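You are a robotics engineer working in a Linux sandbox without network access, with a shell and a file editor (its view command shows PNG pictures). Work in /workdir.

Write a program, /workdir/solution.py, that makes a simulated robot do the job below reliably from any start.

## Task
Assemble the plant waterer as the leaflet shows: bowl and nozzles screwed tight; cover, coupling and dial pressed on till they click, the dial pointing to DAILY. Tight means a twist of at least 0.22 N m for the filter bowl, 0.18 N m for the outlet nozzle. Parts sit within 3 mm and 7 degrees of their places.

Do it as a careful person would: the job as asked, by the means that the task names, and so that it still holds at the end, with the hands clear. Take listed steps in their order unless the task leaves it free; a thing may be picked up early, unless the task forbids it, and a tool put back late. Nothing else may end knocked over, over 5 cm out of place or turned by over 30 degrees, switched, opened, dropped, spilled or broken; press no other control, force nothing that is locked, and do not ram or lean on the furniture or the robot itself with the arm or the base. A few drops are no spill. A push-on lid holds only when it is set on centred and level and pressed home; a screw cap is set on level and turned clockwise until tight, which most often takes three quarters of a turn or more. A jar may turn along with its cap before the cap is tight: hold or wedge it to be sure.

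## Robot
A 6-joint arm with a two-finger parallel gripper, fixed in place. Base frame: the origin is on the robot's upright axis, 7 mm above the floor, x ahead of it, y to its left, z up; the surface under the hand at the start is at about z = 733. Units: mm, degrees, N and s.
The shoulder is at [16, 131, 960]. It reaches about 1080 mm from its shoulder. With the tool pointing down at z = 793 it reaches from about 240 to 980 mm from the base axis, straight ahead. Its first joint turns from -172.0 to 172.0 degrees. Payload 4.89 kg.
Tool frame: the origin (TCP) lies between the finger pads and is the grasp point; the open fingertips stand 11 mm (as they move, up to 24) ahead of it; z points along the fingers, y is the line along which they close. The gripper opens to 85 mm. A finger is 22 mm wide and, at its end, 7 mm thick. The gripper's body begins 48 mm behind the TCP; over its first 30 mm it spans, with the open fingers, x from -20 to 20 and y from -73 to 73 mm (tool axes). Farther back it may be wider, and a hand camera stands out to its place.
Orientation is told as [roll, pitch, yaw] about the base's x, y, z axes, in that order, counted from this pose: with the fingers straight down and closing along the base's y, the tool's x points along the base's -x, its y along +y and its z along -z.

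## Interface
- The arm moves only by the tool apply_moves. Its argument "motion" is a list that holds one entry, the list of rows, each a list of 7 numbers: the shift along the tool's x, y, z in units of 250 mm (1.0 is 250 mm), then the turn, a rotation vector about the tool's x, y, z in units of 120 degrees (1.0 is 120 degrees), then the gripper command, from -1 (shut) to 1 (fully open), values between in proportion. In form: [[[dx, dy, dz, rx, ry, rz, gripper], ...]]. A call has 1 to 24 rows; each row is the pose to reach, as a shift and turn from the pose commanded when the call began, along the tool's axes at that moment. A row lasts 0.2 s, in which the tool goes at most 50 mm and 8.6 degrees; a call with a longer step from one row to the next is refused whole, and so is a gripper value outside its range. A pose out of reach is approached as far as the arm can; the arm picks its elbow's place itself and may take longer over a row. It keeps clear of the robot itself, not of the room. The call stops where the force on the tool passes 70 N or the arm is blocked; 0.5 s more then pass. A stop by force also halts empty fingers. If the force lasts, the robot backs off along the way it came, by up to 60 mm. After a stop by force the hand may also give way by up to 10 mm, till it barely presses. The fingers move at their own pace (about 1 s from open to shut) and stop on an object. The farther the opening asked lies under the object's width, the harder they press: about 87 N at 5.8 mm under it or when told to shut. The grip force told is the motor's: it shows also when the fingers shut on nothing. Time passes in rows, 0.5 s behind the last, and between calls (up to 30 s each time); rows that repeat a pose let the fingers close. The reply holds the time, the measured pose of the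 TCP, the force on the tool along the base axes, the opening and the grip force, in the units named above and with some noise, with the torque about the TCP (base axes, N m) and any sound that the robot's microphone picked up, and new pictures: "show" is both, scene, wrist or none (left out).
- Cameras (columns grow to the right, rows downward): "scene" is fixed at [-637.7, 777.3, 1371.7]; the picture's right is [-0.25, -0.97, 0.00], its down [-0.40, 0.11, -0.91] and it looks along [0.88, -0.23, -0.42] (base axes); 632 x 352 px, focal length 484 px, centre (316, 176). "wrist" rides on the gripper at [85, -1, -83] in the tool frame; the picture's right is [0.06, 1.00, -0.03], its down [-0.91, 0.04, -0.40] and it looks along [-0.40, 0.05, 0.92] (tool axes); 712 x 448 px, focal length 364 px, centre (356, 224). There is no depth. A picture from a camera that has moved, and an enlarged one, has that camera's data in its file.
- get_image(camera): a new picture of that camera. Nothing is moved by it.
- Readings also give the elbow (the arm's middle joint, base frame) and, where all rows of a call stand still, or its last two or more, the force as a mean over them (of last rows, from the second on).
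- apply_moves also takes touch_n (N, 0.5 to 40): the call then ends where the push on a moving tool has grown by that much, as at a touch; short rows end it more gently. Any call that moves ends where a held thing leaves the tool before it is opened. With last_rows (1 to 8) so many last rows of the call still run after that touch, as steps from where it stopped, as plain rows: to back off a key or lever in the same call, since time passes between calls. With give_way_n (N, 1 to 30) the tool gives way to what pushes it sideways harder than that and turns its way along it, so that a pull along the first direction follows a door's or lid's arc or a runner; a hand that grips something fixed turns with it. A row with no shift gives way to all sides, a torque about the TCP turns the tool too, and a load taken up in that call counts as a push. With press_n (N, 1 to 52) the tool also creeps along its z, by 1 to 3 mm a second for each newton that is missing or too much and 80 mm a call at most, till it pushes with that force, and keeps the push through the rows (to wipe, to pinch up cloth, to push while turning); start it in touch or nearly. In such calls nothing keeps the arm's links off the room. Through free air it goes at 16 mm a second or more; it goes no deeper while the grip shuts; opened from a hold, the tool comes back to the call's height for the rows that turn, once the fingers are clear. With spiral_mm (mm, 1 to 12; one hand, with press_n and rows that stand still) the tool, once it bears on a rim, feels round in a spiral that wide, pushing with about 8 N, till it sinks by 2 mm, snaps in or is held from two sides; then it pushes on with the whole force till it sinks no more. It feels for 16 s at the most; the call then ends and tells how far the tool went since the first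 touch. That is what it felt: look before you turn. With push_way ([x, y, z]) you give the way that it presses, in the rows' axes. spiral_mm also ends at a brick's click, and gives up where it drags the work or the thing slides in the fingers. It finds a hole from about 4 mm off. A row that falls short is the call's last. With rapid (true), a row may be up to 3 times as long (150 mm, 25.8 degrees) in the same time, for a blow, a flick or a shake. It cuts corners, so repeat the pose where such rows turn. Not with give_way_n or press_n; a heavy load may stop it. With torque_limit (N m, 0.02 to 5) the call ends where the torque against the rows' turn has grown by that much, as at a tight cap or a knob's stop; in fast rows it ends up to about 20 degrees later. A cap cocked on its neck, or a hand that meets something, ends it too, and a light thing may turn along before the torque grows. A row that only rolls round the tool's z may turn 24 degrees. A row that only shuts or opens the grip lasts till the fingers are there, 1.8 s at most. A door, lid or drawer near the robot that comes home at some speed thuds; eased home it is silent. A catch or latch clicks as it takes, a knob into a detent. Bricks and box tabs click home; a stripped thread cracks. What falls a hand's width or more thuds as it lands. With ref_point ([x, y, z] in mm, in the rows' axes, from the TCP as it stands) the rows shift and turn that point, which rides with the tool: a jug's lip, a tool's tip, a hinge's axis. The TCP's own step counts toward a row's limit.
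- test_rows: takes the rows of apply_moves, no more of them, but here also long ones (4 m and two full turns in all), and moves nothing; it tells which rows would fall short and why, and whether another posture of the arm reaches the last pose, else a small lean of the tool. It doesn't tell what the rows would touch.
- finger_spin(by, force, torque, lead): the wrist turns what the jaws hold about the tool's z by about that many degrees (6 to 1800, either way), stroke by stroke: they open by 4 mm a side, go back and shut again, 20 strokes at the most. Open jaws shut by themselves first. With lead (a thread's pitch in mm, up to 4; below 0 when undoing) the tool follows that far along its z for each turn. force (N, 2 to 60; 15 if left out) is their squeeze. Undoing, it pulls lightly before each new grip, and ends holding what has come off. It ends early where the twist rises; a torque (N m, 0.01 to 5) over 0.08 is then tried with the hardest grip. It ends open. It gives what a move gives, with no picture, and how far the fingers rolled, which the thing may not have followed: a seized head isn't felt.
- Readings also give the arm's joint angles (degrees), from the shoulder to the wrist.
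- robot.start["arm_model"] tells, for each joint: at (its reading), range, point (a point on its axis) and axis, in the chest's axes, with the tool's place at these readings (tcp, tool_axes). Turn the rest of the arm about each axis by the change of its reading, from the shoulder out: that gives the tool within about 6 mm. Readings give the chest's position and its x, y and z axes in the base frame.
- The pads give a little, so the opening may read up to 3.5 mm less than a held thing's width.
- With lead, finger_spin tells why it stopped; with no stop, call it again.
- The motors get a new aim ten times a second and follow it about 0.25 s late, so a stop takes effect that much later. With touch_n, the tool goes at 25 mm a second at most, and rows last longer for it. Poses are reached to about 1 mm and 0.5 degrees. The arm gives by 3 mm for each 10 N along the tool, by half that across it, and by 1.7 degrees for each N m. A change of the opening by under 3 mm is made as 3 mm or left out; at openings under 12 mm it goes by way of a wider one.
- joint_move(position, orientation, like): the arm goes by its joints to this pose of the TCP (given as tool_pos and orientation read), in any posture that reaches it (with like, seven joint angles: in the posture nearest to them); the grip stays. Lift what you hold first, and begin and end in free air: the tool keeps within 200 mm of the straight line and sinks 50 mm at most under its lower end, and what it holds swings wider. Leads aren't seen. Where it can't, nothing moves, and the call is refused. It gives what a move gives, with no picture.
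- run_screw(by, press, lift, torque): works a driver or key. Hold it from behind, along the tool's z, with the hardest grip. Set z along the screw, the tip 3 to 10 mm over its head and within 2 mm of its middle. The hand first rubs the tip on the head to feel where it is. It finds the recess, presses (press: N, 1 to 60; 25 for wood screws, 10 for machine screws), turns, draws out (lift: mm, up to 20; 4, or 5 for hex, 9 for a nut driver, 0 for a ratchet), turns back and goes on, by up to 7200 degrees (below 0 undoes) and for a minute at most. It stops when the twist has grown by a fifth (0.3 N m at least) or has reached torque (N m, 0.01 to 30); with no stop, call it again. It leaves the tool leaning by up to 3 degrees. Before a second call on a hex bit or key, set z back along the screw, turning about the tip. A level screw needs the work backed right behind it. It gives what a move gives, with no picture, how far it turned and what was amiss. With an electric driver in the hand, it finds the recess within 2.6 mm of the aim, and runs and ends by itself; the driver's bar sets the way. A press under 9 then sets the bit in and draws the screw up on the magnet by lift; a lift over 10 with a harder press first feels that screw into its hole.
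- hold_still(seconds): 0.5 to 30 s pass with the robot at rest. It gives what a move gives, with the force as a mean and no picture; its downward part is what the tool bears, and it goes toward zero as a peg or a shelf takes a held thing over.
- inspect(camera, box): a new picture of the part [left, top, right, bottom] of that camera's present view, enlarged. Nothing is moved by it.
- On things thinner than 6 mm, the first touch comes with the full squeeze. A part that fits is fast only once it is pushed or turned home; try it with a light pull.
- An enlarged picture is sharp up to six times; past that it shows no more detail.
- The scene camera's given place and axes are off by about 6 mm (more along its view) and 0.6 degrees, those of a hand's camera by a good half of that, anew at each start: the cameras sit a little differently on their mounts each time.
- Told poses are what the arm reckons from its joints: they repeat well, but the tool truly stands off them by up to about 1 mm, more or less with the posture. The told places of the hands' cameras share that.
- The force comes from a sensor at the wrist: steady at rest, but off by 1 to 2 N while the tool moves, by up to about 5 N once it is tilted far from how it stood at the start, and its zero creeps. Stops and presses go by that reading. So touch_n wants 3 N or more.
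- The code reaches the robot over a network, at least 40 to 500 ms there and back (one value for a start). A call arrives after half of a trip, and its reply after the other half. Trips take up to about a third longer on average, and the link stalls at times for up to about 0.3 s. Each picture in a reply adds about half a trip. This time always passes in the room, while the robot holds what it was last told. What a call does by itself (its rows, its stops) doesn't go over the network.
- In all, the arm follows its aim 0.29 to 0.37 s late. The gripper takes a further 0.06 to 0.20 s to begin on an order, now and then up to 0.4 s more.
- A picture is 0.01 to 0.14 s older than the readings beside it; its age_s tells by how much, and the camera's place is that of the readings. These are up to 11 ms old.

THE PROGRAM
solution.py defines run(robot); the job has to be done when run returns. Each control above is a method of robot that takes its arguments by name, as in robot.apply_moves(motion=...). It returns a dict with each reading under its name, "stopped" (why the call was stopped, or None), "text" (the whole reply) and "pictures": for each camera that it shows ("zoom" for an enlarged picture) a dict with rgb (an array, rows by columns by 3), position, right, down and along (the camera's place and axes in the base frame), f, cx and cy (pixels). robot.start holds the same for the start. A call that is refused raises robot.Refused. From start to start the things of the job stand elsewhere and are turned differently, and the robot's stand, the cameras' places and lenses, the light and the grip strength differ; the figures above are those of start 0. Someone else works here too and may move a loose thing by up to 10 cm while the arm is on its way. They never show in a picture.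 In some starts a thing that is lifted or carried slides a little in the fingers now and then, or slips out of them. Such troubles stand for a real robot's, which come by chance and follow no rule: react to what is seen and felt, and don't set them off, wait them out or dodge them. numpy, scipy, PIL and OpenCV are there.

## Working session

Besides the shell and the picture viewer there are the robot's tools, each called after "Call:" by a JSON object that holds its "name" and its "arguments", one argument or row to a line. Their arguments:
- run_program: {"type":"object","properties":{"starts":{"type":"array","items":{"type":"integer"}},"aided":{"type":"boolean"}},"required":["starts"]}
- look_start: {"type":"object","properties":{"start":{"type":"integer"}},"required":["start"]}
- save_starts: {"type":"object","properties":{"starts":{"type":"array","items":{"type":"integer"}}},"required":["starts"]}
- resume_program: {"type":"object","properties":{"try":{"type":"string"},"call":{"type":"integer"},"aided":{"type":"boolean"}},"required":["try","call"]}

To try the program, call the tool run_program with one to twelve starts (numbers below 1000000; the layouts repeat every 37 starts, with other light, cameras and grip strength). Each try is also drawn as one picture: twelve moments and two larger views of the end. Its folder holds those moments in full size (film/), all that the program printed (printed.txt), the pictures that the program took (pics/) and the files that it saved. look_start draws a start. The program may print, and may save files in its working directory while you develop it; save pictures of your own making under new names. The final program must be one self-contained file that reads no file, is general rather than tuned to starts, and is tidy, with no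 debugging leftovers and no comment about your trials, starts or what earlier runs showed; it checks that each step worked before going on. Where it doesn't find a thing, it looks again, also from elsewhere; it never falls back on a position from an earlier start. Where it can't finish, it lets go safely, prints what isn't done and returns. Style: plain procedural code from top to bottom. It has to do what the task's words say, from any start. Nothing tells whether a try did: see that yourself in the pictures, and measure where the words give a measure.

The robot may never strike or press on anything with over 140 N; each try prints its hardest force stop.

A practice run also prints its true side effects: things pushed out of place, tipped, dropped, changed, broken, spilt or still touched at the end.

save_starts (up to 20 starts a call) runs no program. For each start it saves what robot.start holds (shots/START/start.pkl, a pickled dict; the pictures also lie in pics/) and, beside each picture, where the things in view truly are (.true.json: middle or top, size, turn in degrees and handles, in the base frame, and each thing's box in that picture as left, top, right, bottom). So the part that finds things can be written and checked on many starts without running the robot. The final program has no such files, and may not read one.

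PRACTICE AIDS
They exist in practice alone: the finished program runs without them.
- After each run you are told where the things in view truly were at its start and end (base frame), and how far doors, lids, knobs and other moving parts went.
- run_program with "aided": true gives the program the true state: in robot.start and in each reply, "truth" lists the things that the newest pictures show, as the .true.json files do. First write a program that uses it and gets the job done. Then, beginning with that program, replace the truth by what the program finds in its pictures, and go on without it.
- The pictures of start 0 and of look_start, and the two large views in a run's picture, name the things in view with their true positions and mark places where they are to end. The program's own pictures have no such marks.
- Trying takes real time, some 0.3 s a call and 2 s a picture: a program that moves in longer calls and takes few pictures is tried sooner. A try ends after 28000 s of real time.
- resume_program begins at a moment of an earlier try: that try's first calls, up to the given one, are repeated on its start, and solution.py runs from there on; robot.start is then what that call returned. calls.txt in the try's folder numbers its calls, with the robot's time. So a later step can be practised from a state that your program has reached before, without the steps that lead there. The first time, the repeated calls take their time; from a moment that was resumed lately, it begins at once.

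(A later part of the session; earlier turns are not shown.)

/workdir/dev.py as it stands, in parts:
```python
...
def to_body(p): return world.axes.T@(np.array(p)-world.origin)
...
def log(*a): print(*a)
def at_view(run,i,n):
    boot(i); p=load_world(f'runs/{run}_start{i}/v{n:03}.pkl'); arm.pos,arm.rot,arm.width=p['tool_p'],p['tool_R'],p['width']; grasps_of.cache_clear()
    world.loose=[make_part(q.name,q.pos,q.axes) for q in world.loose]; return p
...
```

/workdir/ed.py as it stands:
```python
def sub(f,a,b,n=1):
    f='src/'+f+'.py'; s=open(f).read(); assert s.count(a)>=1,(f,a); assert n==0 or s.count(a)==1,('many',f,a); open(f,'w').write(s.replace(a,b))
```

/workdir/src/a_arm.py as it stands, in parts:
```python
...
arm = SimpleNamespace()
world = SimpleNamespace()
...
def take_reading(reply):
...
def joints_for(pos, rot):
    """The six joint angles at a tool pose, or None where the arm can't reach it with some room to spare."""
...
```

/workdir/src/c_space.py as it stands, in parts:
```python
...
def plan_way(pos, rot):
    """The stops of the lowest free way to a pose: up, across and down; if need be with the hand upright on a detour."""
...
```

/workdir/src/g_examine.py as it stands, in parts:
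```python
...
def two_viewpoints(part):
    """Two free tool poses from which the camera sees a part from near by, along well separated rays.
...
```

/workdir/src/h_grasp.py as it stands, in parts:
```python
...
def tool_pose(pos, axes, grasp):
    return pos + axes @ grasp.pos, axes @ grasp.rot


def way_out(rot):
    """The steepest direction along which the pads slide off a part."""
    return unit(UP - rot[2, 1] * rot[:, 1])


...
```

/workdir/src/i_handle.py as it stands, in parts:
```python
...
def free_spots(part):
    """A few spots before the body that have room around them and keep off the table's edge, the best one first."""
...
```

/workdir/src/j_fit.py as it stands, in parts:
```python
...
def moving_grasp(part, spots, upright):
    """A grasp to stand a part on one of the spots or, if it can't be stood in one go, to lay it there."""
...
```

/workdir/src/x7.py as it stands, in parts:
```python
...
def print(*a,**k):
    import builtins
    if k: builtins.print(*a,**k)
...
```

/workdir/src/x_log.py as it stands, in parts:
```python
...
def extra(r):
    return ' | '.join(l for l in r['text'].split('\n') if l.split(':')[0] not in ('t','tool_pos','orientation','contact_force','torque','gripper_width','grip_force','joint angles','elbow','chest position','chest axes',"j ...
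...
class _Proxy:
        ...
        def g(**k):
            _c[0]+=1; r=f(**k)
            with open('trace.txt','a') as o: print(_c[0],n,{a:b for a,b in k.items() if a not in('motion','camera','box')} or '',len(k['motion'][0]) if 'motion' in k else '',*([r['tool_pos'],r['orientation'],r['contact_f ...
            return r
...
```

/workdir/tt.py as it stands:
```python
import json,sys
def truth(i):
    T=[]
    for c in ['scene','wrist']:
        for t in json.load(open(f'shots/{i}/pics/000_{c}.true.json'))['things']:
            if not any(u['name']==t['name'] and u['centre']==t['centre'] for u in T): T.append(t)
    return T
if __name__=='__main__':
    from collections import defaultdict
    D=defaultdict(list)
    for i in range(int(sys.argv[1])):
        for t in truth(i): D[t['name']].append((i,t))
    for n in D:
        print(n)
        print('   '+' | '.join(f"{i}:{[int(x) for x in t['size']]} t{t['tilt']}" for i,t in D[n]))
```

```bash
cd /workdir && cat src/h_grasp.py src/i_handle.py src/j_fit.py
```

```text
# ---------------------------------------------------------------- choosing a grasp

@cache
def grasps_of(name):
    """Ways to hold a kind of part, with the fingers closing along its y: tool poses in its frame.

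    lean is the angle between the hand and the part's top, hold the length along which the pads touch it.
    """
    kind, grasps = KINDS[name], []
    low, high = np.array(kind.grip) * world.scale
    spine = np.linspace(low, high, 120)[:, None] * UP
    across = [(0, SQUASHED_SEAL if name == "seal" else kind.radius)] + [(90, xs[1]) for xs, _, _ in kind.boxes]
    for (yaw, half), lean, flip in product(across, (*range(0, 61, 10), 45, 75, 90, 105, 120, 135, 150, 165, 180), (0, 180)):
        width = 2 * half * world.scale
        rot = turn(UP, yaw) @ turn((0, 1, 0), lean) @ FINGERS_DOWN @ turn(UP, flip)
        if lean % 180:
            tips = [z * UP + depth * rot[:, 2] for z in np.linspace(low - 2, high + 2, 5 + int(high - low) // 7)
                    for depth in (-3, -1, 1, 3, 5, 8, 13)]
        else:
            tips = np.linspace(low, high, 13 + int(high - low) // 2)[:, None] * UP
        for tip in tips:
            x, _, z = ((spine - tip) @ rot).T
            touching = (np.abs(x) < 11) & (z < 0) & (z > -33)
            hold = min(np.mean(touching) * (high - low), 3.5 * np.max(-z * touching), 24)
            ends = tip[2] + np.array([11, -11]) * rot[2, 0]
            deepest = np.min((np.array([0, kind.height * world.scale]) - tip[2]) * rot[2, 2])
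            if hold > min(5, 0.55 * (high - low), 0.6 * high) and deepest > -52:
                grasps.append(SimpleNamespace(pos=tip - tip_length(width) * rot[:, 2], rot=rot, width=width,
                                              lean=lean, hold=hold, lowest=ends.min(), highest=ends.max()))
    return grasps


@cache
def makeshift_grasps(name):
    """More ways to get a round part out of a tight spot: by its two ends, and a dripper by its stem."""
    kind, holds = KINDS[name], []
    for depth, flip in product((-1, 1, 3, 6) * (not kind.boxes), (0, 180)):
        rot = turn((1, 0, 0), 90) @ turn(UP, flip)
        holds += [(kind.height / 2, x, depth, rot, kind.height) for x in (0, -5, 5, -8, 8)]
        if "dripper" in name and depth > 0:
            holds.append((-0.5, 0, depth, turn((0, 1, 0), 90) @ turn(UP, flip), 2 * kind.outline[0, 0]))
    return [SimpleNamespace(pos=z * world.scale * UP + rot @ (x, 0, depth - tip_length(width * world.scale)), rot=rot,
                            width=width * world.scale, lean=90, hold=4 + min(depth, 3) / 3 - abs(x) / 10)
            for z, x, depth, rot, width in holds]


def tool_pose(pos, axes, grasp):
    return pos + axes @ grasp.pos, axes @ grasp.rot


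def way_out(rot):
    """The steepest direction along which the pads slide off a part."""
    return unit(UP - rot[2, 1] * rot[:, 1])


def tightness(pose, width, solids, play):
    """The cost of how near a tool pose comes to things; infinite where it touches or is out of reach."""
    pos, rot = pose
    over_table = np.min(hand_shape(round(width), play)[0][:, :3] @ rot[2]) + pos[2] - world.table
    if over_table < 1 or rot[2, 2] > -0.35 or abs(rot[2, 1]) > 0.6 or joints_for(pos + 45 * way_out(rot), rot) is None:
        return np.inf
    fingers, rest = room_at(pos, rot, width, solids, play=play)
    if fingers < 0.7 or rest < 4:
        return np.inf
    return 10 / min(fingers, 1.5 * over_table, 4) + 60 / min(rest, 15) - 6.5


def turned_places(name, pos, axes, square_step=180):
    """The poses that a part can as well have as this one."""
    step = square_step if KINDS[name].boxes else 15
    return [(pos, axes @ turn(UP, yaw)) for yaw in sorted(range(-180, 180, step), key=abs)]


def best_grasp(part, grasps, places, limit=40.0):
    """The grasp that holds a part best with the most room, both where it is and at one of the places, if any.

    Gives the grasp and that place, or None. A way to close the fingers that has failed twice here is left out.
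    """
    solids, over_table = obstacles(but=part), lowest_point(part) - world.table
    stands_at = part.pos - UP * over_table * (over_table < 2.5)
    steps = (0, 180) if part.kind.boxes else heading(part.axes[2]) + np.arange(0, 360, 10)
    give = round((part.kind.radius - SQUASHED_SEAL) * world.scale) if part.name == "seal" else 0
    failed = [closing for centre, closing in world.failed_grasps if np.linalg.norm(centre - part.centre) < 12]
    options = []
    for grasp, spin in product(grasps, [turn(UP, yaw) for yaw in steps]):
        rot = part.axes @ spin @ grasp.rot
        if rot[2, 2] < -0.35 and sum(abs(closing @ rot[:, 1]) > 0.85 for closing in failed) < 2:
            cost = 45 / grasp.hold + 3 * abs(rot[2, 1]) + 4 * (1 + rot[2, 2]) + 0.2 * rot[:, 0] @ unit(part.pos)
            options.append((cost + give * grasp.lean / 60, grasp, spin))
    best, at_places = None, {}
    for cost, grasp, spin in sorted(options, key=lambda option: option[0]):
        if cost > limit:
            break
        turned = SimpleNamespace(pos=spin @ grasp.pos, rot=spin @ grasp.rot, width=grasp.width)
        pose = tool_pose(stands_at, part.axes, turned)
        narrow = tightness(pose, grasp.width, solids, give + 2)
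        if cost + narrow > limit:
            continue
        if places is None:
            return turned, None
        here, turned.play = min((narrow + 2, give + 2), (tightness(pose, grasp.width, solids, give + 4), give + 4))
        alike = len(places) > 4
        key = (id(grasp), alike or id(spin))
        if key not in at_places:
            at_places[key] = (np.inf, 0)
            for index, place in enumerate(places):
                there = tightness(tool_pose(*place, grasp if alike else turned), grasp.width, solids, 4)
                at_places[key] = min(at_places[key], (there, index))
                if there < 0.01:
                    break
        there, index = at_places[key]
        if cost + here + there < limit:
            limit = cost + here + there - 0.01
            best = turned, (places[index][0], places[index][1] @ (spin.T if alike else np.eye(3)))
            turned.info=f'lean{grasp.lean} hold{grasp.hold:.0f} w{grasp.width:.0f} play{turned.play} c{cost:.1f}+{here:.1f}+{there:.1f} roll{np.degrees(pose[1][2,1]):.0f}' #DEV
    return best


# ---------------------------------------------------------------- taking and setting down

def settle(pos, rot, point, way=UP):
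    """Brings a point that rides with the tool to where it is at a tool pose, but for its place along a direction.

    The joints stick on small corrections, so each one is made by stepping away and back.
    """
    aside = 2.5 * (way + level(heading(pos - arm.root) + 90))
    for near_enough, gain in ((0.35, 1.0), (0.45, 0.7), (0.55, 0.6), (0.7, 0.6)):
        off = pos + rot @ point - arm.pos - arm.rot @ point
        off -= way * (way @ off)
        if np.linalg.norm(off) < near_enough:
            break
        send([(arm.pos + gain * off + share * aside, arm.rot) for share in (1, 1, 0.5, 0, 0)])
    off = pos + rot @ point - arm.pos - arm.rot @ point; world.settled=f's{np.linalg.norm(off-way*(way@off)):.1f}' #DEV


def feel_by(shift, force=4.0, step=1.2):
    """Moves slowly and tells whether something was touched on the way."""
    return bool(move(arm.pos + shift, step=step, touch_n=force)["stopped"])


def press_down(force, **options):
    return send([(arm.pos, arm.rot)] * 8, press_n=force, push_way=(-arm.rot[2]).tolist(), **options)


def clicked(reply):
    return "snap" in reply["text"].partition("heard:")[2].partition("\n")[0]


def holding():
    """Whether the fingers have something between them. The seal is too soft to be felt by their force."""
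    if arm.load and arm.load.name == "seal":
        return arm.load_width < np.inf
    return arm.load is not None and arm.grip > 6 and arm.width > 2.5


def held_part():
    return make_part(arm.load.name, arm.pos + arm.rot @ arm.load.pos, arm.rot @ arm.load.axes)


def take_as_load(part):
    arm.load = make_part(part.name, arm.rot.T @ (part.pos - arm.pos), arm.rot.T @ part.axes)


def pose_for(place):
    """The tool pose at which the held part is at a place."""
    rot = place[1] @ arm.load.axes.T
    return place[0] - rot @ arm.load.pos, rot


def grip(width):
    """Closes firmly on a rigid part and tells whether the fingers have met it."""
    set_opening(width - 6)
    if 6 < arm.grip < 45:
        set_opening(0)
    return arm.grip > 6 and abs(arm.width - width) < 3


def grip_seal(width):
    """Squashes the seal till it pushes back and tells whether it does."""
    for narrower in (2, 6, 10, 15):
        set_opening(width - narrower)
        if arm.grip > 2.8:
            return True
    return False


def pick(part, grasp, threaded=False):
    """Takes a part and lifts it. The grasp counts as failed until the part has come along."""
    pos, rot = tool_pose(part.pos, part.axes, grasp)
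    out = way_out(rot)
    set_opening(grasp.width + 2 * grasp.play)
    world.failed_grasps.append((part.centre, rot[:, 1]))
    travel(pos + 45 * out, rot)
    seen, share = fit_part(part, [close_view(part)], (3, 3, 0.01, 0.01, 0.01, 3), (3, 2, 1, 0.6), obstacles(but=part))
    log('pick',grasp.info,'pre',seen.centre-part.centre,f'sh{share:.2f}') #DEV
    if share < 0.3 or np.linalg.norm(seen.centre - part.centre) > 2.5:
        raise Setback(f"the {part.name} is not where it was")
    settle(pos, rot, UP * tip_length(grasp.width), out)
    depth = out @ (arm.pos - pos)
    if part.name == "seal":
        depth = max(depth, arm.pos[2] + arm.rot[2, 2] * tip_length(arm.width) - part.pos[2] + 2)
    if feel_by(-depth * out, step=2.5):
        log('  touched',arm.pos-pos) #DEV
        if (arm.pos - pos) @ out > 2:
            move(pos + 45 * out, step=10)
            raise Setback(f"the fingers met something on their way to the {part.name}")
        move(arm.pos + out)
    err=arm.rot.T@(arm.pos-pos) #DEV
    centred = arm.rot.T @ (part.centre - arm.pos) * (1, 0, 1)
    arm.load = make_part(part.name, centred - grasp.rot[2] * part.kind.height * world.scale / 2, grasp.rot.T)
    arm.release = grasp.width + 2 * max(grasp.play, 4)
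    if threaded:
        take_reading(arm.robot.finger_spin(by=-1200, force=40, lead=-2))
        log('NOTE unscrew',arm.pos-pos,arm.width) #DEV
    gripped = grip_seal(grasp.width) if part.name == "seal" else grip(grasp.width)
    log('  grip',f'w{arm.width-grasp.width:.1f} f{arm.grip:.0f}','err',err,'F',arm.force,world.settled) #DEV
    arm.load_width = arm.width
    if not gripped:
        let_go()
        raise Setback(f"the fingers have missed the {part.name}")
    taken_at = arm.pos
    if move(arm.pos + 45 * out, step=8)["stopped"] or not holding():
        log('  lift',arm.pos-taken_at,arm.force,arm.width-grasp.width,arm.grip); take_view(held_part().centre,120) #DEV
        if holding():
            feel_by(taken_at - arm.pos)
        let_go()
        raise Setback(f"the {part.name} did not come along")
    world.failed_grasps.clear()
    replace_loose(part)


def check_load():
    """Looks how the held part sits in the fingers, and allows for it if it has slid."""
    if not holding() or abs(arm.width - arm.load_width) > 3:
        raise Setback(f"the {arm.load.name} has slipped out of the fingers")
    part, others = held_part(), obstacles()
    views = [close_view(part)]

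    def fit_from(x, z, tilt):
        guess = make_part(part.name, *nudged(part, np.array([x, 0, z, 0, tilt, 0]), arm.rot))
        return fit_part(guess, views, (3, 0.5, 3, 0.5, 8, 1), (3, 2, 1, 0.6, 0.4), others, arm.rot)

    if part.name != "seal":
        seen, share = fit_from(0, 0, 0)
        first=share #DEV
        if share < 0.65:
            other, better = best_of([fit_from(*at) for at in product((-5, 0, 5), range(-8, 21, 4), (-12, 0, 12))], 1)[0]
            if better > share + 0.12:
                seen, share = other, better
        shift, ray = seen.centre - part.centre, unit(part.centre - camera(views[0])[0])
        slid = np.linalg.norm(shift - 0.65 * ray * (ray @ shift)) > 1.1
        tipped = angle_between(seen.axes[:, 2], part.axes[:, 2]) > 3
        log('  load',arm.rot.T@shift,arm.rot.T@turn_vector(seen.axes@part.axes.T),f'sh{first:.2f}/{share:.2f} f{arm.grip:.0f}','SLID'*int(slid),'TIPPED'*int(tipped)) #DEV
        if share > 0.55 and (slid or tipped):
            part = seen
    take_as_load(with_arrow(part, views))


def let_go():
    set_opening(max(arm.release, arm.width + 3.5))
    arm.load = None
    move(arm.pos + 45 * way_out(arm.rot), step=8)


def set_down(place):
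    """Sets the held part on the table and gives it back as a loose one."""
    pos, rot = pose_for(place)
    travel(pos + 30 * UP, rot)
    check_load()
    pos, rot = pose_for(place)
    if not move(pos + 5 * UP, rot, step=3, touch_n=4)["stopped"]:
        feel_by(-10 * UP, 3.5, 0.8)
    log('  down',arm.pos-pos) #DEV
    part = held_part()
    let_go()
    return replace_loose(None, part)


def free_spots(part):
    """A few spots before the body that have room around them and keep off the table's edge, the best one first."""
    solids = obstacles(but=part)
    spots = np.array([world.origin + world.axes @ (x, y, 5) for x in range(-280, 400, 30) for y in range(-250, -130, 25)])
    room = np.min([distance_to(solid, spots) for solid in solids], axis=0)
    cramped = np.maximum(600 - np.linalg.norm((spots - arm.root)[:, :2], axis=1), 0)
    near_edge = (world.origin - spots) @ world.axes[:, 1]
    cost = 0.1 * np.linalg.norm(spots - part.centre, axis=1) - np.minimum(room, 110) + 0.3 * (cramped + near_edge)
    best = []
    for _ in range(3):
        best.append(at_height(spots[cost.argmin()], world.table))
        cost[np.linalg.norm(spots - best[-1], axis=1) < 160] = np.inf
    return best


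def empty_hand():
    """Puts down what the fingers still hold: on a free spot or, failing that, on what is under it."""
    if holding():
        part = levelled(held_part())
        spot = free_spots(part)[0]
        places = [resting(part.name, spot, turn(UP, yaw) @ part.axes) for yaw in range(0, 360, 30)]
        try:
            set_down(min(((place.pos, place.axes) for place in places),
                         key=lambda place: tightness(pose_for(place), arm.width, obstacles(), 4)))
        except Setback:
            if holding():
                feel_by(at_height(arm.pos, world.table) - arm.pos, step=3)
                let_go()
    arm.load = None


# ---------------------------------------------------------------- fetching a part

def from_above(part, upright, lean, free):
    """The grasps that lean no more than this and leave so much of a standing part's lower end free.

    Where the seal overhangs what it lies on, it would duck under fingers that don't reach past it.
    """
    grasps, height = grasps_of(part.name), part.kind.height * world.scale
    if part.name == "seal":
        rim = circle(part.pos, part.kind.radius * world.scale, 24, part.axes)[:, :3]
        if np.mean(rim[:, 2] - top_under(rim, obstacles(but=part)) > 6) > 0.4:
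            grasps = [grasp for grasp in grasps if grasp.lowest + grasp.highest < -5]
    if upright:
        return [grasp for grasp in grasps if grasp.lean <= lean and grasp.lowest > free]
    return [grasp for grasp in grasps if 180 - grasp.lean <= lean and height - grasp.highest > free]


def final_grasp(part, step):
    lean = {"set": 60, "lay": 30}.get(step.joint, 0)
    grasps = from_above(part, step.axes[2, 2] > 0, lean, part.kind.free * world.scale)
    for early in sorted({step.early * (step.joint == "lay"), step.early}):
        pos = step.pos + early * UP
        plan = best_grasp(part, grasps, turned_places(part.name, pos, step.axes)[:1 if part.name == "dial" else None])
        if plan:
            return plan
    return None


def standing_grasp(part, spot):
    return best_grasp(part, from_above(part, True, 60, 0.5), turned_places(part.name, spot, world.axes, 30))


def laying_grasp(part, spot, top_first):
    """A grasp to lay a part on a spot, if it can be done with its top or its foot toward the robot.

    If the hand can't lean enough, the part is set down aslant, so that it tips over.
    """
    upward = round(part.axes[2, 2])
    ways = [(0, 0)] + [(25 * upward, 0), (40 * upward, 0), (35 * upward, 10)] * abs(upward)
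    if part.name == "seal":
        ways = [(65, 4), (35, 4)]
    for (slant, lift), yaw in product(ways, (180, 90, 0) if top_first else (0, 90, 180)):
        axes = pointing(slanted(heading(spot - arm.root) + yaw, 90 + slant))
        places = [resting(part.name, *place) for place in turned_places(part.name, spot + lift * UP, axes, 90)]
        plan = best_grasp(part, grasps_of(part.name) + makeshift_grasps(part.name),
                          [(place.pos, place.axes) for place in places])
        if plan:
            return plan
    return None


def moving_grasp(part, spots, upright):
    """A grasp to stand a part on one of the spots or, if it can't be stood in one go, to lay it there."""
    if best_grasp(part, grasps_of(part.name) + makeshift_grasps(part.name), None):
        plans = chain((standing_grasp(part, spot) for spot in spots if upright),
                      (laying_grasp(part, spot, upright) for spot in spots))
        return next(filter(None, plans), None)
    return None


def make_room_round(part):
    """Moves the nearest neighbour that can be taken out of the way."""
    for other in sorted(world.loose, key=lambda other: np.linalg.norm(other.centre - part.centre)):
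        if other is not part and other.name != "rack" and np.linalg.norm(other.centre - part.centre) < 170:
            other = examine(other)
            plan = moving_grasp(other, [spot for spot in free_spots(other) if np.linalg.norm(spot - part.centre) > 180], True)
            if plan:
                pick(other, plan[0])
                set_down(plan[1])
                return
    world.failed_grasps.clear()
    raise Setback(f"the fingers can't get at the {part.name}")


def fetch(step):
    """Takes a part for a step, held so that it can be fitted, and gives the axes that it will have there."""
    parts = [part for part in world.loose if part.name == step.name]
    if not parts:
        raise Setback(f"the {step.name} is not to be seen")
    part = max(parts, key=lambda part: 200 * part.axes[:, 2] @ step.axes[:, 2]
               + gap_between(np.array([[*part.centre, 0]]), obstacles(but=part), 90)
               + 500 * (np.linalg.norm(part.centre - step.pos) < 50))
    used = []
    for _ in range(6):
        part = examine(part)
        plan = final_grasp(part, step)
        if plan:
            pick(part, plan[0])
            return plan[1][1]
        spots = sorted(free_spots(part), key=lambda spot: sum(np.linalg.norm(spot - old) < 80 for old in used[1:]))
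        plan = moving_grasp(part, spots, step.axes[2, 2] > 0)
        if plan:
            pick(part, plan[0])
            part = set_down(plan[1])
            used.append(part.centre)
        else:
            make_room_round(part)
    raise Setback(f"the {step.name} could not be turned the right way up")
```

```bash
cd /workdir && cat ex.sh trc.sh st.sh lg.sh; ls runs | tail -15; sh ex.sh 027 11 420,432 | cut -c1-220
```

```text
# ex.sh run start a,b [pattern]
echo "-- $2"; awk -v r=$3 'BEGIN{split(r,a,",")}{n=$1+0} n>a[1]&&n<=a[2]' runs/$1_start$2/log.txt | grep -E "${4:-examine|pick|touched|down|SETB|lift|mouth|seat}" | sed -E 's/c[0-9]+ / /; s/ play.*roll/ r/; s/ pre .*//; s/examine //; s/SETBACK the//; s/  */ /g; s/ dripper//' | cut -c1-${5:-70}
sed -n "$2p" runs/$1/trace.txt | sed -E "s/, 'push_way': \[[^]]*\]//; s/apply_moves//; s/stops so far: [0-9]+, the hardest at [0-9]+ N//; s/mean force: \[[^]]*\]//" | cut -c1-${3:-170}
# st.sh run : drops and setbacks, short
for d in runs/$1_start*; do echo "-- ${d#*start}"; grep -E "NOTE|SETBACK|END" $d/log.txt | grep -v "(made)" | sed -E 's/c[0-9]+ / /; s/SETBACK (the )?//; s/NOTE //; s/ +/ /g; s/drop (.*) at .*/v\1/; s/ dripper//; s/arm was stopped on its way: stopped in row/STOP/; s/fingers met something on their way to the/MET/; s/is not where it was/MOVED/' | cut -c1-${2:-60} | tr '\n' ';'; echo; done
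# lg.sh run : only the unusual lines
for d in runs/$1*; do echo "-- $d"; python - $d <<'P'
import sys,re
L=open(sys.argv[1]+'/log.txt').read().split('\n'); name=''
for l in L:
    m=re.search(r'examine (.*) m(0\.\d+) sh(\d\.\d+)',l); show=False
    if m: name=m[1]; show=float(m[2])<.5 or float(m[3])<.62
    if re.search('SETBACK|SLID|TIPPED|spiral|push|touched|lift|END|click False|neighbour|NOTE',l): show=True
    m=re.search(r'survey (\d+) of (\d+)',l)
    if m and m[1]!=m[2]: show=True
    m=re.search(r'(seat|load).*sh(\d\.\d+)/',l)
    if m and float(m[2])<.6: show=True
    m=re.search(r'pre .*sh(\d\.\d+)',l)
    if m and float(m[1])<.55: show=True
    m=re.search(r'seat \[(.*)\] (\S+) (\S+)',l)
    if m and (max(abs(float(x)) for x in m[1].split())>1.3 or float(m[2])>2 or (name=='dial' and float(m[3])>2)): show=True
    m=re.search(r'down \[(.*)\]',l)
    if m and abs(float(m[1].split()[2]))>1.5: show=True
    if show: print(name[:9].replace(' ','_'),re.sub(' +',' ',l)[:125])
P
done
024_start8
025_start10
025_start2
025_start5
025_start9
026_start0
026_start1
026_start10
026_start3
026_start4
027_start11
027_start5
027_start6
027_start7
027_start8
-- 11
421 pick lean0 hold16 w24 r0
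425 seat [0.1 -0.0 -0.2] 0.0 0.1 sh0.89/0.89
426 pick lean0 hold16 w24 r-0
426 lift [0.3 -0.1 45.4] [1.4 1.2 -0.1] -6.808154604919597 0.1
427 nozzle did not come along
429 seat [0.3 0.1 3.7] 0.0 0.1 sh0.85/0.85
431 seat [0.2 0.1 -0.5] 0.0 0.1 sh0.94/0.94
```

```bash
cd /workdir && cat src/x_log.py src/x7.py; cat res.py; cat src/x5.py
```

```text
import pickle, time
np.set_printoptions(precision=1,suppress=True,linewidth=170,floatmode='fixed',sign=' ')
_tv=take_view
_n=[0]
def take_view(point=None,span=None):
    v=_tv(point,span); _n[0]+=1; v.name=f'v{_n[0]:03}'
    d=dict(rgb=v.image.astype(np.uint8),f=v.focal,cx=v.centre[0]+.5,cy=v.centre[1]+.5,position=v.told_eye,right=v.told_axes[:,0],down=v.told_axes[:,1],along=v.told_axes[:,2],tool_p=arm.pos,tool_R=arm.rot,width=arm.width,
       world=dict(vars(world)),load=arm.load,eye_error=arm.eye_error,point=point,span=span,call=_c[0],arm={k:x for k,x in vars(arm).items() if k!='robot'})
    pickle.dump(d,open(v.name+'.pkl','wb')); return v
def log(*a):
    with open('log.txt','a') as f: print(f'{_n[0]}c{_c[0]}',*[str(x).replace('  ',' ').replace('[ ','[') if isinstance(x,np.ndarray) else x for x in a],file=f)
def extra(r):
    return ' | '.join(l for l in r['text'].split('\n') if l.split(':')[0] not in ('t','tool_pos','orientation','contact_force','torque','gripper_width','grip_force','joint angles','elbow','chest position','chest axes',"joints allow a turn about the tool's z of"))
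def sound(r): return ' '.join(l for l in r['text'].split('\n') if 'sound' in l or 'click' in l or 'heard' in l)
_c=[0]
class _Proxy:
    def __init__(s,r): s.r=r; s.start=r.start; s.Refused=r.Refused
    def __getattr__(s,n):
        f=getattr(s.r,n)
        def g(**k):
            _c[0]+=1; r=f(**k)
            with open('trace.txt','a') as o: print(_c[0],n,{a:b for a,b in k.items() if a not in('motion','camera','box')} or '',len(k['motion'][0]) if 'motion' in k else '',*([r['tool_pos'],r['orientation'],r['contact_force'],r['torque'],r['gripper_width'],r['grip_force'],extra(r)] if 'tool_pos' in r else []),file=o)
            return r
        return g
_run=run
def run(robot):
    t=time.time(); _run(_Proxy(robot)); log('END wall',round(time.time()-t),'cpu',round(time.process_time()))
def restore(robot):
    import base64,zlib
    d=pickle.loads(zlib.decompress(base64.b64decode(_STATE))); vars(world).update(d['world']); vars(arm).update(d['arm']); arm.robot=robot; _c[0]=d['call']; _n[0]=d['n']
    take_reading(robot.hold_still(seconds=0.5))
# practice only: the hand lets go of a carried part on purpose, to exercise the recovery
_pick,_send=pick,send
_D=SimpleNamespace(rows=None,done=set(),rng=None)
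def pick(part,grasp,threaded=False):
    _D.rows=None
    _pick(part,grasp,threaded)
    if _D.rng is None: _D.rng=np.random.default_rng(int(abs(world.origin[0])*1e4)%99991)
    if len(steps_left()) not in _D.done and _D.rng.random()<.75: _D.rows=int(_D.rng.integers(1,30))
def send(poses,**o):
    if _D.rows is not None and arm.load and not o:
        if _D.rows<len(poses):
            n=_D.rows; _D.rows=None; _D.done.add(len(steps_left()))
            r=_send(poses[:n+1])
            if r['stopped']: return r
            p=held_part(); log('NOTE drop',p.name,'at',np.round(world.axes.T@(p.centre-world.origin)).astype(int))
            w=arm.opening; arm.opening=min(85,max(arm.width+8,48*(p.name=='seal'))); _send([(arm.pos,arm.rot)]*4); arm.opening=w; r=_send([(arm.pos,arm.rot)]*3)
            arm.load_width=np.inf; r['stopped']='left the tool (made)'; return r
        _D.rows-=len(poses)
    elif o: _D.rows=None
    return _send(poses,**o)
_check=check_load
def check_load():
    _D.rows=None; _check()
_assemble,_recognise=assemble,recognise
def recognise(names,views): return _recognise(names+getattr(world,'skipped',[]),views)
def print(*a,**k):
    import builtins
    if k: builtins.print(*a,**k)
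def assemble():
    _assemble()
    while steps_left():
        s=steps_left()[0]; s.done=True; world.skipped=getattr(world,'skipped',[])+[s.name]; log('NOTE FAILED',s.name)
        empty_hand(); _assemble()
    import builtins; builtins.print('practice drops',len(_D.done),'steps given up',getattr(world,'skipped',[]))
_screw=screw_tight
def screw_tight(step):
    ok=_screw(step)
    if not hasattr(step,'spoilt') and _D.rng.random()<.2: step.spoilt=1; log('NOTE cap called wrong'); return False
    return ok
TRIES_PER_STEP=4
# res.py rundir view [file with _run]  -> builds solution.py for resume_program
import sys,pickle,base64,zlib,os
from types import SimpleNamespace
p=pickle.load(open(f'runs/{sys.argv[1]}/v{int(sys.argv[2]):03}.pkl','rb'))
w=pickle.load(open(f'runs/{sys.argv[1]}/v{int(os.environ.get("W",sys.argv[2])):03}.pkl','rb'))
d=dict(world=w['world'],arm=p['arm'],call=p.get('call',0)+int(os.environ.get('OFF',0)),n=int(sys.argv[2]))
open('/tmp/state.py','w').write('\n_STATE='+repr(base64.b64encode(zlib.compress(pickle.dumps(d))))+'\n')
os.system('sh mk.sh /tmp/state.py '+' '.join(sys.argv[3:])); print('call',d['call'])
def _run(robot):
    restore(robot); world.loose=[make_part(p.name,p.pos,p.axes) for p in world.loose]
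    assemble(); empty_hand(); rise(); print([s.name for s in steps_left()])
```

```bash
cd /workdir && for s in 11 5 7 8; do echo == $s; grep -n "finger_spin {'by': -" -A3 runs/027_start$s/trace.txt | head -4 | cut -c1-520; done
```

```text
== 11
1445:1445 finger_spin {'by': -1200, 'force': 40, 'lead': -2}  [514.1, 380.9, 806.3] [0.3, -0.5, 173.9] [0.6, 1.0, 0.2] [-0.14, 0.13, 0.01] 35.6 0.1 mean force: [0.65, 0.83, 0.31] | fingers rolled: -701.0 | strokes: 6
1446-1446 apply_moves  3 [514.1, 380.9, 806.4] [0.2, -0.5, 173.8] [0.7, 0.7, 0.3] [-0.1, 0.13, -0.01] 23.9 47.0 mean force: [0.65, 0.78, 0.36]
1447-1447 apply_moves  8 [514.4, 380.8, 851.8] [0.2, -0.4, 173.8] [1.4, 1.2, -0.1] [-0.16, 0.24, 0.0] 16.9 0.1 stopped in row 7: the held thing left the tool; the commanded pose is now the measured one
1448-1448 inspect  
== 5
409:409 finger_spin {'by': -1200, 'force': 40, 'lead': -2}  [475.1, 620.2, 842.7] [-0.5, 0.1, -165.3] [0.3, -0.6, 0.2] [0.09, 0.04, -0.01] 59.7 0.0 mean force: [0.18, -0.54, 0.22] | fingers rolled: -681.0 | strokes: 6
410-410 apply_moves  3 [475.1, 620.2, 842.8] [-0.5, 0.1, -165.3] [-0.1, -0.5, 0.2] [0.09, -0.02, -0.02] 39.5 29.7 mean force: [0.2, -0.5, 0.28]
411-411 apply_moves  3 [475.1, 620.2, 842.8] [-0.4, 0.1, -165.3] [0.1, -0.5, 0.3] [0.07, 0.02, -0.01] 39.5 50.6 mean force: [0.16, -0.44, 0.3]
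412-412 apply_moves  8 [475.0, 620.2, 842.8] [-0.5, 0.1, -165.3] [6.3, 8.3, -2.7] [0.39, -0.32, -0.01] 39.5 50.9 stops so far: 1, the hardest at 88 N | stopped in row 7: the force on the tool passed its limit at 88 N (the readings are from after the stop); the commanded pose is now the measured one
== 7
1391:1391 finger_spin {'by': -1200, 'force': 40, 'lead': -2}  [571.4, 404.1, 809.7] [-0.7, 0.4, -177.2] [1.1, -0.6, 0.9] [0.11, 0.2, -0.01] 36.0 0.0 mean force: [1.15, -0.22, 0.78] | fingers rolled: -751.0 | strokes: 6
1392-1392 apply_moves  3 [571.4, 404.1, 809.7] [-0.7, 0.4, -177.2] [1.2, -0.2, 1.0] [0.07, 0.18, 0.0] 24.1 19.3 mean force: [1.15, -0.21, 0.86]
1393-1393 apply_moves  3 [571.4, 404.1, 809.7] [-0.7, 0.4, -177.2] [1.0, -0.1, 0.9] [0.04, 0.17, 0.0] 24.1 24.0 mean force: [1.16, -0.15, 0.81]
1394-1394 apply_moves  8 [571.1, 404.3, 854.7] [-0.7, 0.3, -177.2] [0.8, -0.4, 0.6] [0.09, 0.15, -0.01] 0.0 1.8 stopped in row 7: the held thing left the tool; the commanded pose is now the measured one
== 8
1870:1870 finger_spin {'by': -1200, 'force': 40, 'lead': -2}  [520.8, 464.4, 810.3] [-0.5, 0.8, -170.8] [1.2, 2.5, 2.5] [-0.33, 0.17, -0.01] 35.7 0.1 mean force: [1.09, 2.38, 2.65] | fingers rolled: -721.0 | strokes: 6
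1871-1871 apply_moves  3 [520.8, 464.4, 810.4] [-0.5, 0.8, -170.8] [0.9, 2.8, 2.8] [-0.37, 0.12, -0.02] 23.9 44.4 mean force: [1.03, 2.5, 2.7]
1872-1872 apply_moves  3 [520.8, 464.4, 810.4] [-0.5, 0.8, -170.8] [0.8, 2.6, 2.8] [-0.34, 0.11, -0.01] 23.9 44.7 mean force: [1.03, 2.62, 2.72]
1873-1873 apply_moves  8 [520.7, 464.5, 856.7] [-0.6, 0.8, -170.7] [0.3, 1.9, 2.6] [-0.23, 0.05, -0.02] 7.6 0.9 mean force: [0.31, 1.74, -0.85] | stopped in row 8: the held thing left the tool; the commanded pose is now the measured one
```

```bash
cd /workdir && grep -h "finger_spin {'by': 900" runs/02[0-7]_start*/trace.txt | sed -E 's/.*\] [0-9.]+ [0-9.]+ //' | sed -E 's/[0-9]+(\.[0-9]+)?/N/g' | sort | uniq -c | sort -rn | cut -c1-330 | head
```

```text
     21 mean force: [N, N, N] | fingers rolled: N | strokes: N
     20 mean force: [N, -N, N] | fingers rolled: N | strokes: N | stopped: the twist at the wrist rose to the torque asked for
     19 mean force: [N, N, N] | fingers rolled: N | strokes: N | stopped: the twist at the wrist rose to the torque asked for
     19 mean force: [-N, -N, -N] | fingers rolled: N | strokes: N
     18 mean force: [-N, N, N] | fingers rolled: N | strokes: N | stopped: the twist at the wrist rose to the torque asked for
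     18 mean force: [-N, -N, -N] | fingers rolled: N | strokes: N | stopped: the twist at the wrist rose to the torque asked for
     14 mean force: [-N, N, N] | fingers rolled: N | strokes: N
     13 mean force: [N, -N, N] | fingers rolled: N | strokes: N
      7 mean force: [-N, -N, N] | fingers rolled: N | strokes: N | stopped: the twist at the wrist rose to the torque asked for
      6 mean force: [N, N, -N] | fingers rolled: N | strokes: N | stopped: the twist at the wrist rose to the torque asked for
```

```bash
cd /workdir && python - <<'E'
from ed import sub
sub('i_handle','''    if threaded:
        take_reading(arm.robot.finger_spin(by=-1200, force=40, lead=-2))
        log('NOTE unscrew',arm.pos-pos,arm.width) #DEV
''','''    if threaded:
        spin_on(by=-900, force=40, lead=-2)
        log('NOTE unscrew',arm.pos-pos,arm.width) #DEV
''')
sub('i_handle','''def pick(part''','''def spin_on(**settings):
    """Turns the part between the fingers along its thread until something stops that, and tells what did."""
    for _ in range(4):
        reply = take_reading(arm.robot.finger_spin(**settings))
        log('  spin',arm.pos,repr(reply['stopped']),extra(reply)) #DEV
        if reply["stopped"]:
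            return reply["stopped"]
    return ""


def pick(part''')
E
grep -h "finger_spin {'by': 900" runs/0*_start*/trace.txt | grep -o "stopped.*" | sort | uniq -c; cat src/g_examine.py; cat dev.py
```

```text
    120 stopped: the twist at the wrist rose to the torque asked for


# ---------------------------------------------------------------- a close look at one part

def two_viewpoints(part):
    """Two free tool poses from which the camera sees a part from near by, along well separated rays.

    Of the cover they show, if they can, every face that may be its open one.
    """
    solids, outward, options = obstacles(), heading(part.centre - arm.root), []
    near = [solid for solid in obstacles(but=part) if 0 < distance_to(solid, part.centre) < 150]
    skin = np.vstack([corners(solid, -1) for solid in part.solids])
    for slant, yaw in product((19, 27, 36, 46, 56), range(0, 360, 30)):
        ray = slanted(outward + yaw, slant)
        hidden = np.mean(crossed(near, skin, part.centre - 200 * ray, -1))
        for distance, roll in product((200, 260), (yaw, 0, 90, -90)):
            pose = viewpoint(part.centre, ray, distance, outward + roll)
            if min(room_at(*pose, arm.width, solids)) > 18 and pose[0][2] > world.table + 70:
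                lean = angle_between(pose[1][:, 2], -UP)
                options.append((lean + slant + 60 * hidden + distance / 4 + abs(wrapped(roll)) / 20, ray, pose))
                break
    faces = [face for face in (*part.axes.T[1:], *-part.axes.T[1:]) if face[2] > -0.7 and part.name == "cover"]
    pairs = [(a[0] + b[0] + sum(150 * max(min(a[1] @ face, b[1] @ face), -0.42) for face in faces), a[2], b[2])
             for a, b in combinations(options, 2) if angle_between(a[1], b[1]) > 37]
    if not pairs:
        raise Setback(f"the {part.name} can't be seen from near by")
    return sorted(min(pairs, key=lambda pair: pair[0])[1:], key=lambda pose: -np.trace(pose[1].T @ arm.rot))


def close_view(part):
    return take_view(part.centre, 35 + np.hypot(2 * part.kind.radius, part.kind.height) + 20 * len(part.kind.boxes))


def with_arrow(part, views):
    """The part; if it is the dial, with its x along its white arrow."""
    if part.name != "dial":
        return part
    steps = np.linspace(-12, 12, 97)
    spots = ball_grid(steps, steps, (0,))[:, :3]
    spots = spots[np.linalg.norm(spots, axis=1) < 12]
    arrow = np.zeros(3)
    for view in views:
        pixels = project(view, 2 * part.centre - part.pos + world.scale * spots @ part.axes.T)
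        red, _, blue = np.log(sample(view.image, pixels[None])[0] + 10).T
        orange, white = np.percentile(blue - red, (60, 95))
        weights = ramp((blue - red - orange) / (white - orange + 1e-6), 0.45, 0.65) + 1e-9
        long_way = np.linalg.eigh(np.cov(spots.T, aweights=weights))[1][:, -1]
        arrow += long_way * np.sign(weights @ spots @ long_way)
    return make_part("dial", part.pos, part.axes @ turn(UP, heading(arrow)))


def rolled(part, degrees):
    """The part, turned about its own x through its centre."""
    return make_part(part.name, *nudged(part, np.array([0, 0, 0, degrees, 0, 0]), part.axes))


def mouth_darkness(part, views):
    """How much darker than its rim the mouth of the bowl or the cover looks; in between if it is out of sight."""
    facing, view = max(((unit(part.pos - camera(view)[0]) @ part.axes[:, 2], view) for view in views), key=lambda f: f[0])
    if facing < 0.12:
        return (0.19 if part.kind.boxes else 0.47) + 0.01 * round(part.axes[2, 2])
    rim = rectangle((-29, 29), (-17, 17), 0, 8) if part.kind.boxes else circle(np.zeros(3), 19)
    rings = [moved_edges(rim, part.pos, part.axes, size * world.scale)[:, :3] for size in (1, 0.5)]
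    outer, inner = np.percentile(sample(view.image, project(view, rings)).mean(axis=2), 65, axis=1)
    return np.log((outer + 10) / (inner + 10))


def with_mouth(part, views):
    """The part; if it is the bowl or the cover, whose outlines hardly tell it, with its foot at its open face."""
    rolls = {"bowl": (0, 180), "cover": (0, 90, 180, 270)}.get(part.name, (0,))
    if len(rolls)>1: log('  mouth',np.array([100*mouth_darkness(rolled(part,r),views) for r in rolls])) #DEV
    return max((rolled(part, roll) for roll in rolls), key=lambda part: mouth_darkness(part, views))


def levelled(part):
    """The part, turned about its centre till it stands or lies level."""
    upward = max((*part.axes.T, *-part.axes.T), key=lambda axis: axis[2])
    if not part.kind.boxes and abs(part.axes[2, 2]) < 0.71:
        upward = unit(UP - part.axes[2, 2] * part.axes[:, 2])
    return make_part(part.name, *nudged(part, np.array([0, 0, 0, *turn_vector(swing(upward, UP))])))


def measured(part, views, others):
    """A part's exact pose and the share of its outline that is seen. It is level unless the views tell otherwise."""
    tilted = fit_part(part, views, (3, 3, 2, 8, 8, 8), (3, 2, 1.2, 0.7), others)
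    flat = best_of([fit_part(levelled(guess), views, (3, 3, 2, 0.01, 0.01, 8), (2, 1.2, 0.8, 0.5), others)
                    for guess in (tilted[0], part)], 1)[0]
    tilt = np.linalg.norm(turn_vector(levelled(tilted[0]).axes @ tilted[0].axes.T))
    part, share = tilted if tilt > 2.5 and tilted[1] > flat[1] + 0.05 else flat
    return with_arrow(part, views), share


def replace_loose(old, new=None):
    world.loose = [part for part in world.loose if part is not old] + [new] * (new is not None)
    return new


def examine(part):
    """Measures a loose part from near by and checks that its neighbours are where they were."""
    wide, close = [], []
    for pose in two_viewpoints(part):
        travel(*pose)
        wide.append(take_view())
        close.append(close_view(part))
    others = [other for other in world.loose if other is not part]
    for other in others:
        around = [solid for solid in obstacles(but=other) if distance_to(solid, other.centre) < 90]
        if np.linalg.norm(other.centre - part.centre) < 150 and all(in_sight(view, other, around) for view in wide):
            m=best_shift(other, wide, around, 4)[1] #DEV
            if m<.45: log('  neighbour',other.name,round(m,2)) #DEV
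            if best_shift(other, wide, around, 4)[1] < 0.2:
                raise Setback(f"the {other.name} is not where it was")
    ground = world.body + solids_of(other for other in others if other.name == "rack")
    found, match = match_near(part.name, part.centre, wide, ground,
                              [other for other in others + world.fitted if other.name != "rack"])
    if match < 0.33:
        raise Setback(f"the {part.name} is not where it was")
    exact, share = measured(found, close, obstacles(but=part))
    turned = with_mouth(exact, close)
    if angle_between(turned.axes[:, 2], exact.axes[:, 2]) > 45:
        exact, share = measured(turned, close, obstacles(but=part))
    log('examine',part.name,f'm{match:.2f} sh{share:.2f}',exact.centre-part.centre,'z',round(min(corners(s)[:,2].min() for s in exact.solids)-world.table,1),'tilt',round(angle_between(exact.axes[:,2],UP))) #DEV
    if share < 0.35:
        raise Setback(f"the {part.name} could not be measured")
    return replace_loose(part, exact)
import pickle,glob,sys,time,json,re
import numpy as np
np.set_printoptions(precision=2,suppress=True,linewidth=170)
for f in sorted(glob.glob('/workdir/src/[a-w]_*.py')): exec(compile(open(f).read(),f,'exec'))
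def boot(i): set_up_arm(SimpleNamespace(start=pickle.load(open(f'/workdir/shots/{i}/start.pkl','rb'))))
def V(f):
    p=pickle.load(open(f,'rb')); arm.width=p.get('width') or 0; arm.pos=p['tool_p']; arm.rot=p['tool_R']; v=make_view(p); v.tool=(p['tool_p'],p['tool_R']); v.name=f.split('/')[-1][:-4]; return v
def draw(v,px=None,col=(0,255,255),im=None):
    if im is None: im=np.ascontiguousarray(v.image[:,:,::-1].astype(np.uint8))
    if px is not None:
        for p in px:
            if np.all(np.abs(p)<5000): cv2.circle(im,tuple(int(x) for x in np.round(p*16)),16,col,-1,cv2.LINE_AA,4)
    return im
def grid(ims,cols,out='/workdir/v/a.png',sc=1):
    ims=[cv2.resize(i,None,fx=sc,fy=sc,interpolation=cv2.INTER_AREA) for i in ims]
    H=max(i.shape[0] for i in ims);W=max(i.shape[1] for i in ims)
    M=np.zeros((H*((len(ims)+cols-1)//cols),W*cols,3),np.uint8)
    for k,i in enumerate(ims): M[k//cols*H:k//cols*H+i.shape[0],k%cols*W:k%cols*W+i.shape[1]]=i
    cv2.imwrite(out,M)
from tt import truth
def load_world(f):
    p=pickle.load(open(f,'rb')); vars(world).clear(); vars(world).update(p['world']); arm.eye_error=p['eye_error']; hand_shape.cache_clear(); return p
def survey_views(i):
    boot(i); fs=sorted(glob.glob(f'/workdir/runs/007_start{i}/v*.pkl'))[-6:]
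    load_world(fs[-1]); place_body(world.origin,heading(world.axes[:,0]),world.scale); return [V(f) for f in fs]
def to_body(p): return world.axes.T@(np.array(p)-world.origin)
NAMES={'filter seal':'seal','filter screen':'screen','filter bowl':'bowl','timer battery':'battery','battery cover':'cover','outlet nozzle':'nozzle'}
def short(n):
    for k in KINDS:
        if k in n and not (k=='battery' and 'cover' in n): return k
def axes_for(z,yaw=0): return swing(UP,z)@turn(UP,yaw)
def true_parts(T):
    out=[]
    for t in T:
        n=short(t['name'])
        if not n: continue
        c=np.array(t['centre'],float); h=KINDS[n].height*world.scale/2
        zs=[UP] if t['tilt']<20 else [-UP] if t['tilt']>160 else [level(t['yaw']),-level(t['yaw'])]
        out.append([make_part(n,c-h*z,axes_for(z,t['yaw'])) for z in zs])
    return out
def show_part(v,p,im=None,col=(0,255,255)):
    eye=camera(v)[0]; e,s=part_edges(p.name,p.axes.T@(eye-p.pos)/world.scale)
    return draw(v,project(v,moved_edges(e,p.pos,p.axes,world.scale)[s,:3]),col,im)
def crop(v,im,p,r=45,size=260):
    c=project(v,p.centre); z=v.focal/((p.centre-camera(v)[0])@v.told_axes[:,2]); k=size/(2*r*z)
    return cv2.warpAffine(im,np.array([[k,0,size/2-k*c[0]],[0,k,size/2-k*c[1]]]),(size,size),flags=cv2.INTER_AREA)
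def log(*a): print(*a)
def at_view(run,i,n):
    boot(i); p=load_world(f'runs/{run}_start{i}/v{n:03}.pkl'); arm.pos,arm.rot,arm.width=p['tool_p'],p['tool_R'],p['width']; grasps_of.cache_clear()
    world.loose=[make_part(q.name,q.pos,q.axes) for q in world.loose]; return p
def plan_map(k=.35):
    im=np.full((int(900*k),int(1260*k),3),255,np.uint8)
    for s in world.scenery+world.body+solids_of(world.loose+world.fitted):
        c=(corners(s)-world.origin)@world.axes; h=c[:,2].max()
        cv2.fillConvexPoly(im,cv2.convexHull(np.int32((c[:,:2]*(1,-1)+(560,510))*k)),(0,0,200) if h<100 else (int(max(60,230-h/3)),)*3)
    return im
```

```bash
cd /workdir && sh ex.sh 027 6 150,212 "examine|pick|touched|down|SETB|lift|mouth|seat|NOTE|survey" 130; sh ex.sh 027 8 830,895 "examine|pick|touched|down|SETB|lift|mouth|seat|NOTE|survey" 130
```

```text
-- 6
152 battery m0.75 sh1.00 [0.2 0.2 -1.1] z 4.7 tilt 180
153 pick lean180 hold12 w13 r0
153 NOTE drop battery at [13 -1 163]
153 arm was stopped on its way: left the tool (made)
155 seat [-0.6 0.2 0.7] 0.0 0.0 sh0.42/0.42
157 seat [-0.1 0.7 1.1] 0.0 0.0 sh0.92/0.92
172 survey 13 of 13
172 SETBACK no free way to the next pose
174 seat [0.5 0.0 1.5] 0.0 0.0 sh0.40/0.40
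176 seat [-0.0 0.7 0.4] 0.0 0.0 sh0.92/0.92
191 survey 13 of 13
191 SETBACK no free way to the next pose
193 seat [-0.3 0.0 1.5] 0.0 0.0 sh0.43/0.43
195 seat [0.1 0.7 0.7] 0.0 0.0 sh0.92/0.92
210 survey 13 of 13
210 SETBACK no free way to the next pose
210 NOTE FAILED battery
-- 8
832 seat [-4.4 -2.9 11.3] 8.3 7.3 sh0.20/0.29
834 seat [0.3 -0.1 -0.5] 0.0 0.1 sh0.85/0.85
836 seat [-0.0 0.4 -0.2] 0.0 0.1 sh0.73/0.73
851 survey 6 of 2
851 SETBACK no free way to the next pose
853 seat [1.3 0.6 2.9] 0.0 0.0 sh0.20/0.20
855 seat [0.3 -0.0 -0.1] 0.0 0.1 sh0.86/0.86
857 seat [0.0 0.2 0.1] 0.0 0.1 sh0.76/0.76
872 survey 6 of 2
872 SETBACK no free way to the next pose
874 seat [0.2 0.5 2.0] 0.0 0.0 sh0.21/0.21
876 seat [0.4 -0.1 0.4] 0.0 0.0 sh0.89/0.89
878 seat [-0.0 0.3 -0.2] 0.0 0.1 sh0.78/0.78
893 survey 6 of 2
893 SETBACK no free way to the next pose
893 NOTE FAILED coupling
```

```bash
cd /workdir && cat > /tmp/a.py <<'E'
exec(open('/workdir/dev.py').read())
for i,n,name in ((6,173,'battery'),(8,852,'coupling')):
    p=at_view('027',i,n)
    q=pickle.load(open(f'runs/027_start{i}/v{n-1:03}.pkl','rb')); arm.pos,arm.rot=q['tool_p'],q['tool_R']
    for part in world.loose:
        if part.name==name:
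            print(name,part.centre,to_body(part.centre),'from',arm.pos,arm.rot[:,2],joints_for(arm.pos,arm.rot), arm.root)
            for pose in two_viewpoints(part):
                t=time.time(); w=plan_way(*pose); print(' pose',pose[0],pose[1][:,2],joints_for(*pose),None if w is None else len(w),round(time.time()-t,1))
                if w is not None: arm.pos,arm.rot=pose
            t=time.time(); g=moving_grasp(part,free_spots(part),name!='battery'); print(' grasp',g and g[0].info,round(time.time()-t,1))
            if g:
                pose=tool_pose(part.pos,part.axes,g[0]); print(joints_for(*pose), plan_way(pose[0]+45*way_out(pose[1]),pose[1]) is not None)
E
OMP_NUM_THREADS=1 python /tmp/a.py
```

```text
battery [259.04 272.11 755.99] [  89.5  -248.65    6.73] from [ 509.   -32.5 1057.5] [-0.23 -0.22 -0.95] [-13.1    0.58 101.21  91.45 105.3  -54.74] [ 60.1   0.  960.2]
 pose [271.13 279.67 864.39] [ 0.01  0.01 -1.  ] [ 30.26  -7.86 142.61 135.43  89.71 -23.57] None 1.9
 pose [261.59 277.17 865.18] [-0.15  0.02 -0.99] [  27.24   -6.96  139.48  125.21   85.2  -146.9 ] None 2.2
 grasp lean105 hold14 w13 play4 c3.4+0.0+0.0 roll0 0.7
[ 40.45  13.06 137.88 140.13 100.46 -43.56] True
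battery [387.67 498.41 809.11] [12.5   0.   59.85] from [ 509.   -32.5 1057.5] [-0.23 -0.22 -0.95] [-13.1    0.58 101.21  91.45 105.3  -54.74] [ 60.1   0.  960.2]
 pose [399.37 506.56 917.51] [ 0.01  0.01 -1.  ] [ 43.43  21.15  99.24 121.11  89.83 -13.26] 3 0.1
 pose [375.98 490.27 917.51] [-0.01 -0.01 -1.  ] [ 44.    18.52 102.57 120.37  90.16 167.31] 3 0.1
 grasp lean165 hold11 w13 play4 c4.0+0.4+0.0 roll-0 147.3
[ 49.58  25.76 108.38 140.27 103.72  65.67] True
coupling [304.03 238.22 752.51] [ 151.05 -313.72   13.62] from [ 523.3   39.6 1048.3] [-0.08 -0.22 -0.97] [ -5.02  -0.82 104.78 100.13 102.86 -48.99] [ 59.8  -0.2 960. ]
 pose [314.63 244.55 859.23] [ 0.01  0.01 -1.  ] [ 21.34  -6.55 142.59 136.71  89.71 -22.97] None 1.7
 pose [307.66 240.17 859.86] [-0.15  0.04 -0.99] [  17.59   -5.76  139.5   126.42   85.22 -147.02] None 2.2
 grasp lean40 hold16 w27 play4 c4.3+0.0+0.0 roll-0 0.7
[ 16.92  30.17 116.67  97.04  84.71   4.46] True
coupling [322.76 655.75 801.9 ] [-125.11   -0.     63.02] from [ 523.3   39.6 1048.3] [-0.08 -0.22 -0.97] [ -5.02  -0.82 104.78 100.13 102.86 -48.99] [ 59.8  -0.2 960. ]
 pose [329.88 665.82 908.63] [ 0.    0.01 -1.  ] [ 57.13  35.11  78.71 114.54  89.86 -11.03] 3 0.1
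 pose [315.63 645.67 908.63] [-0.   -0.01 -1.  ] [ 57.32  32.71  82.29 114.28  90.14 169.16] 3 0.1
 grasp lean0 hold23 w27 play4 c1.9+0.0+0.0 roll0 0.7
[ 57.22  40.95  85.47 126.43  90.   -58.86] True
```

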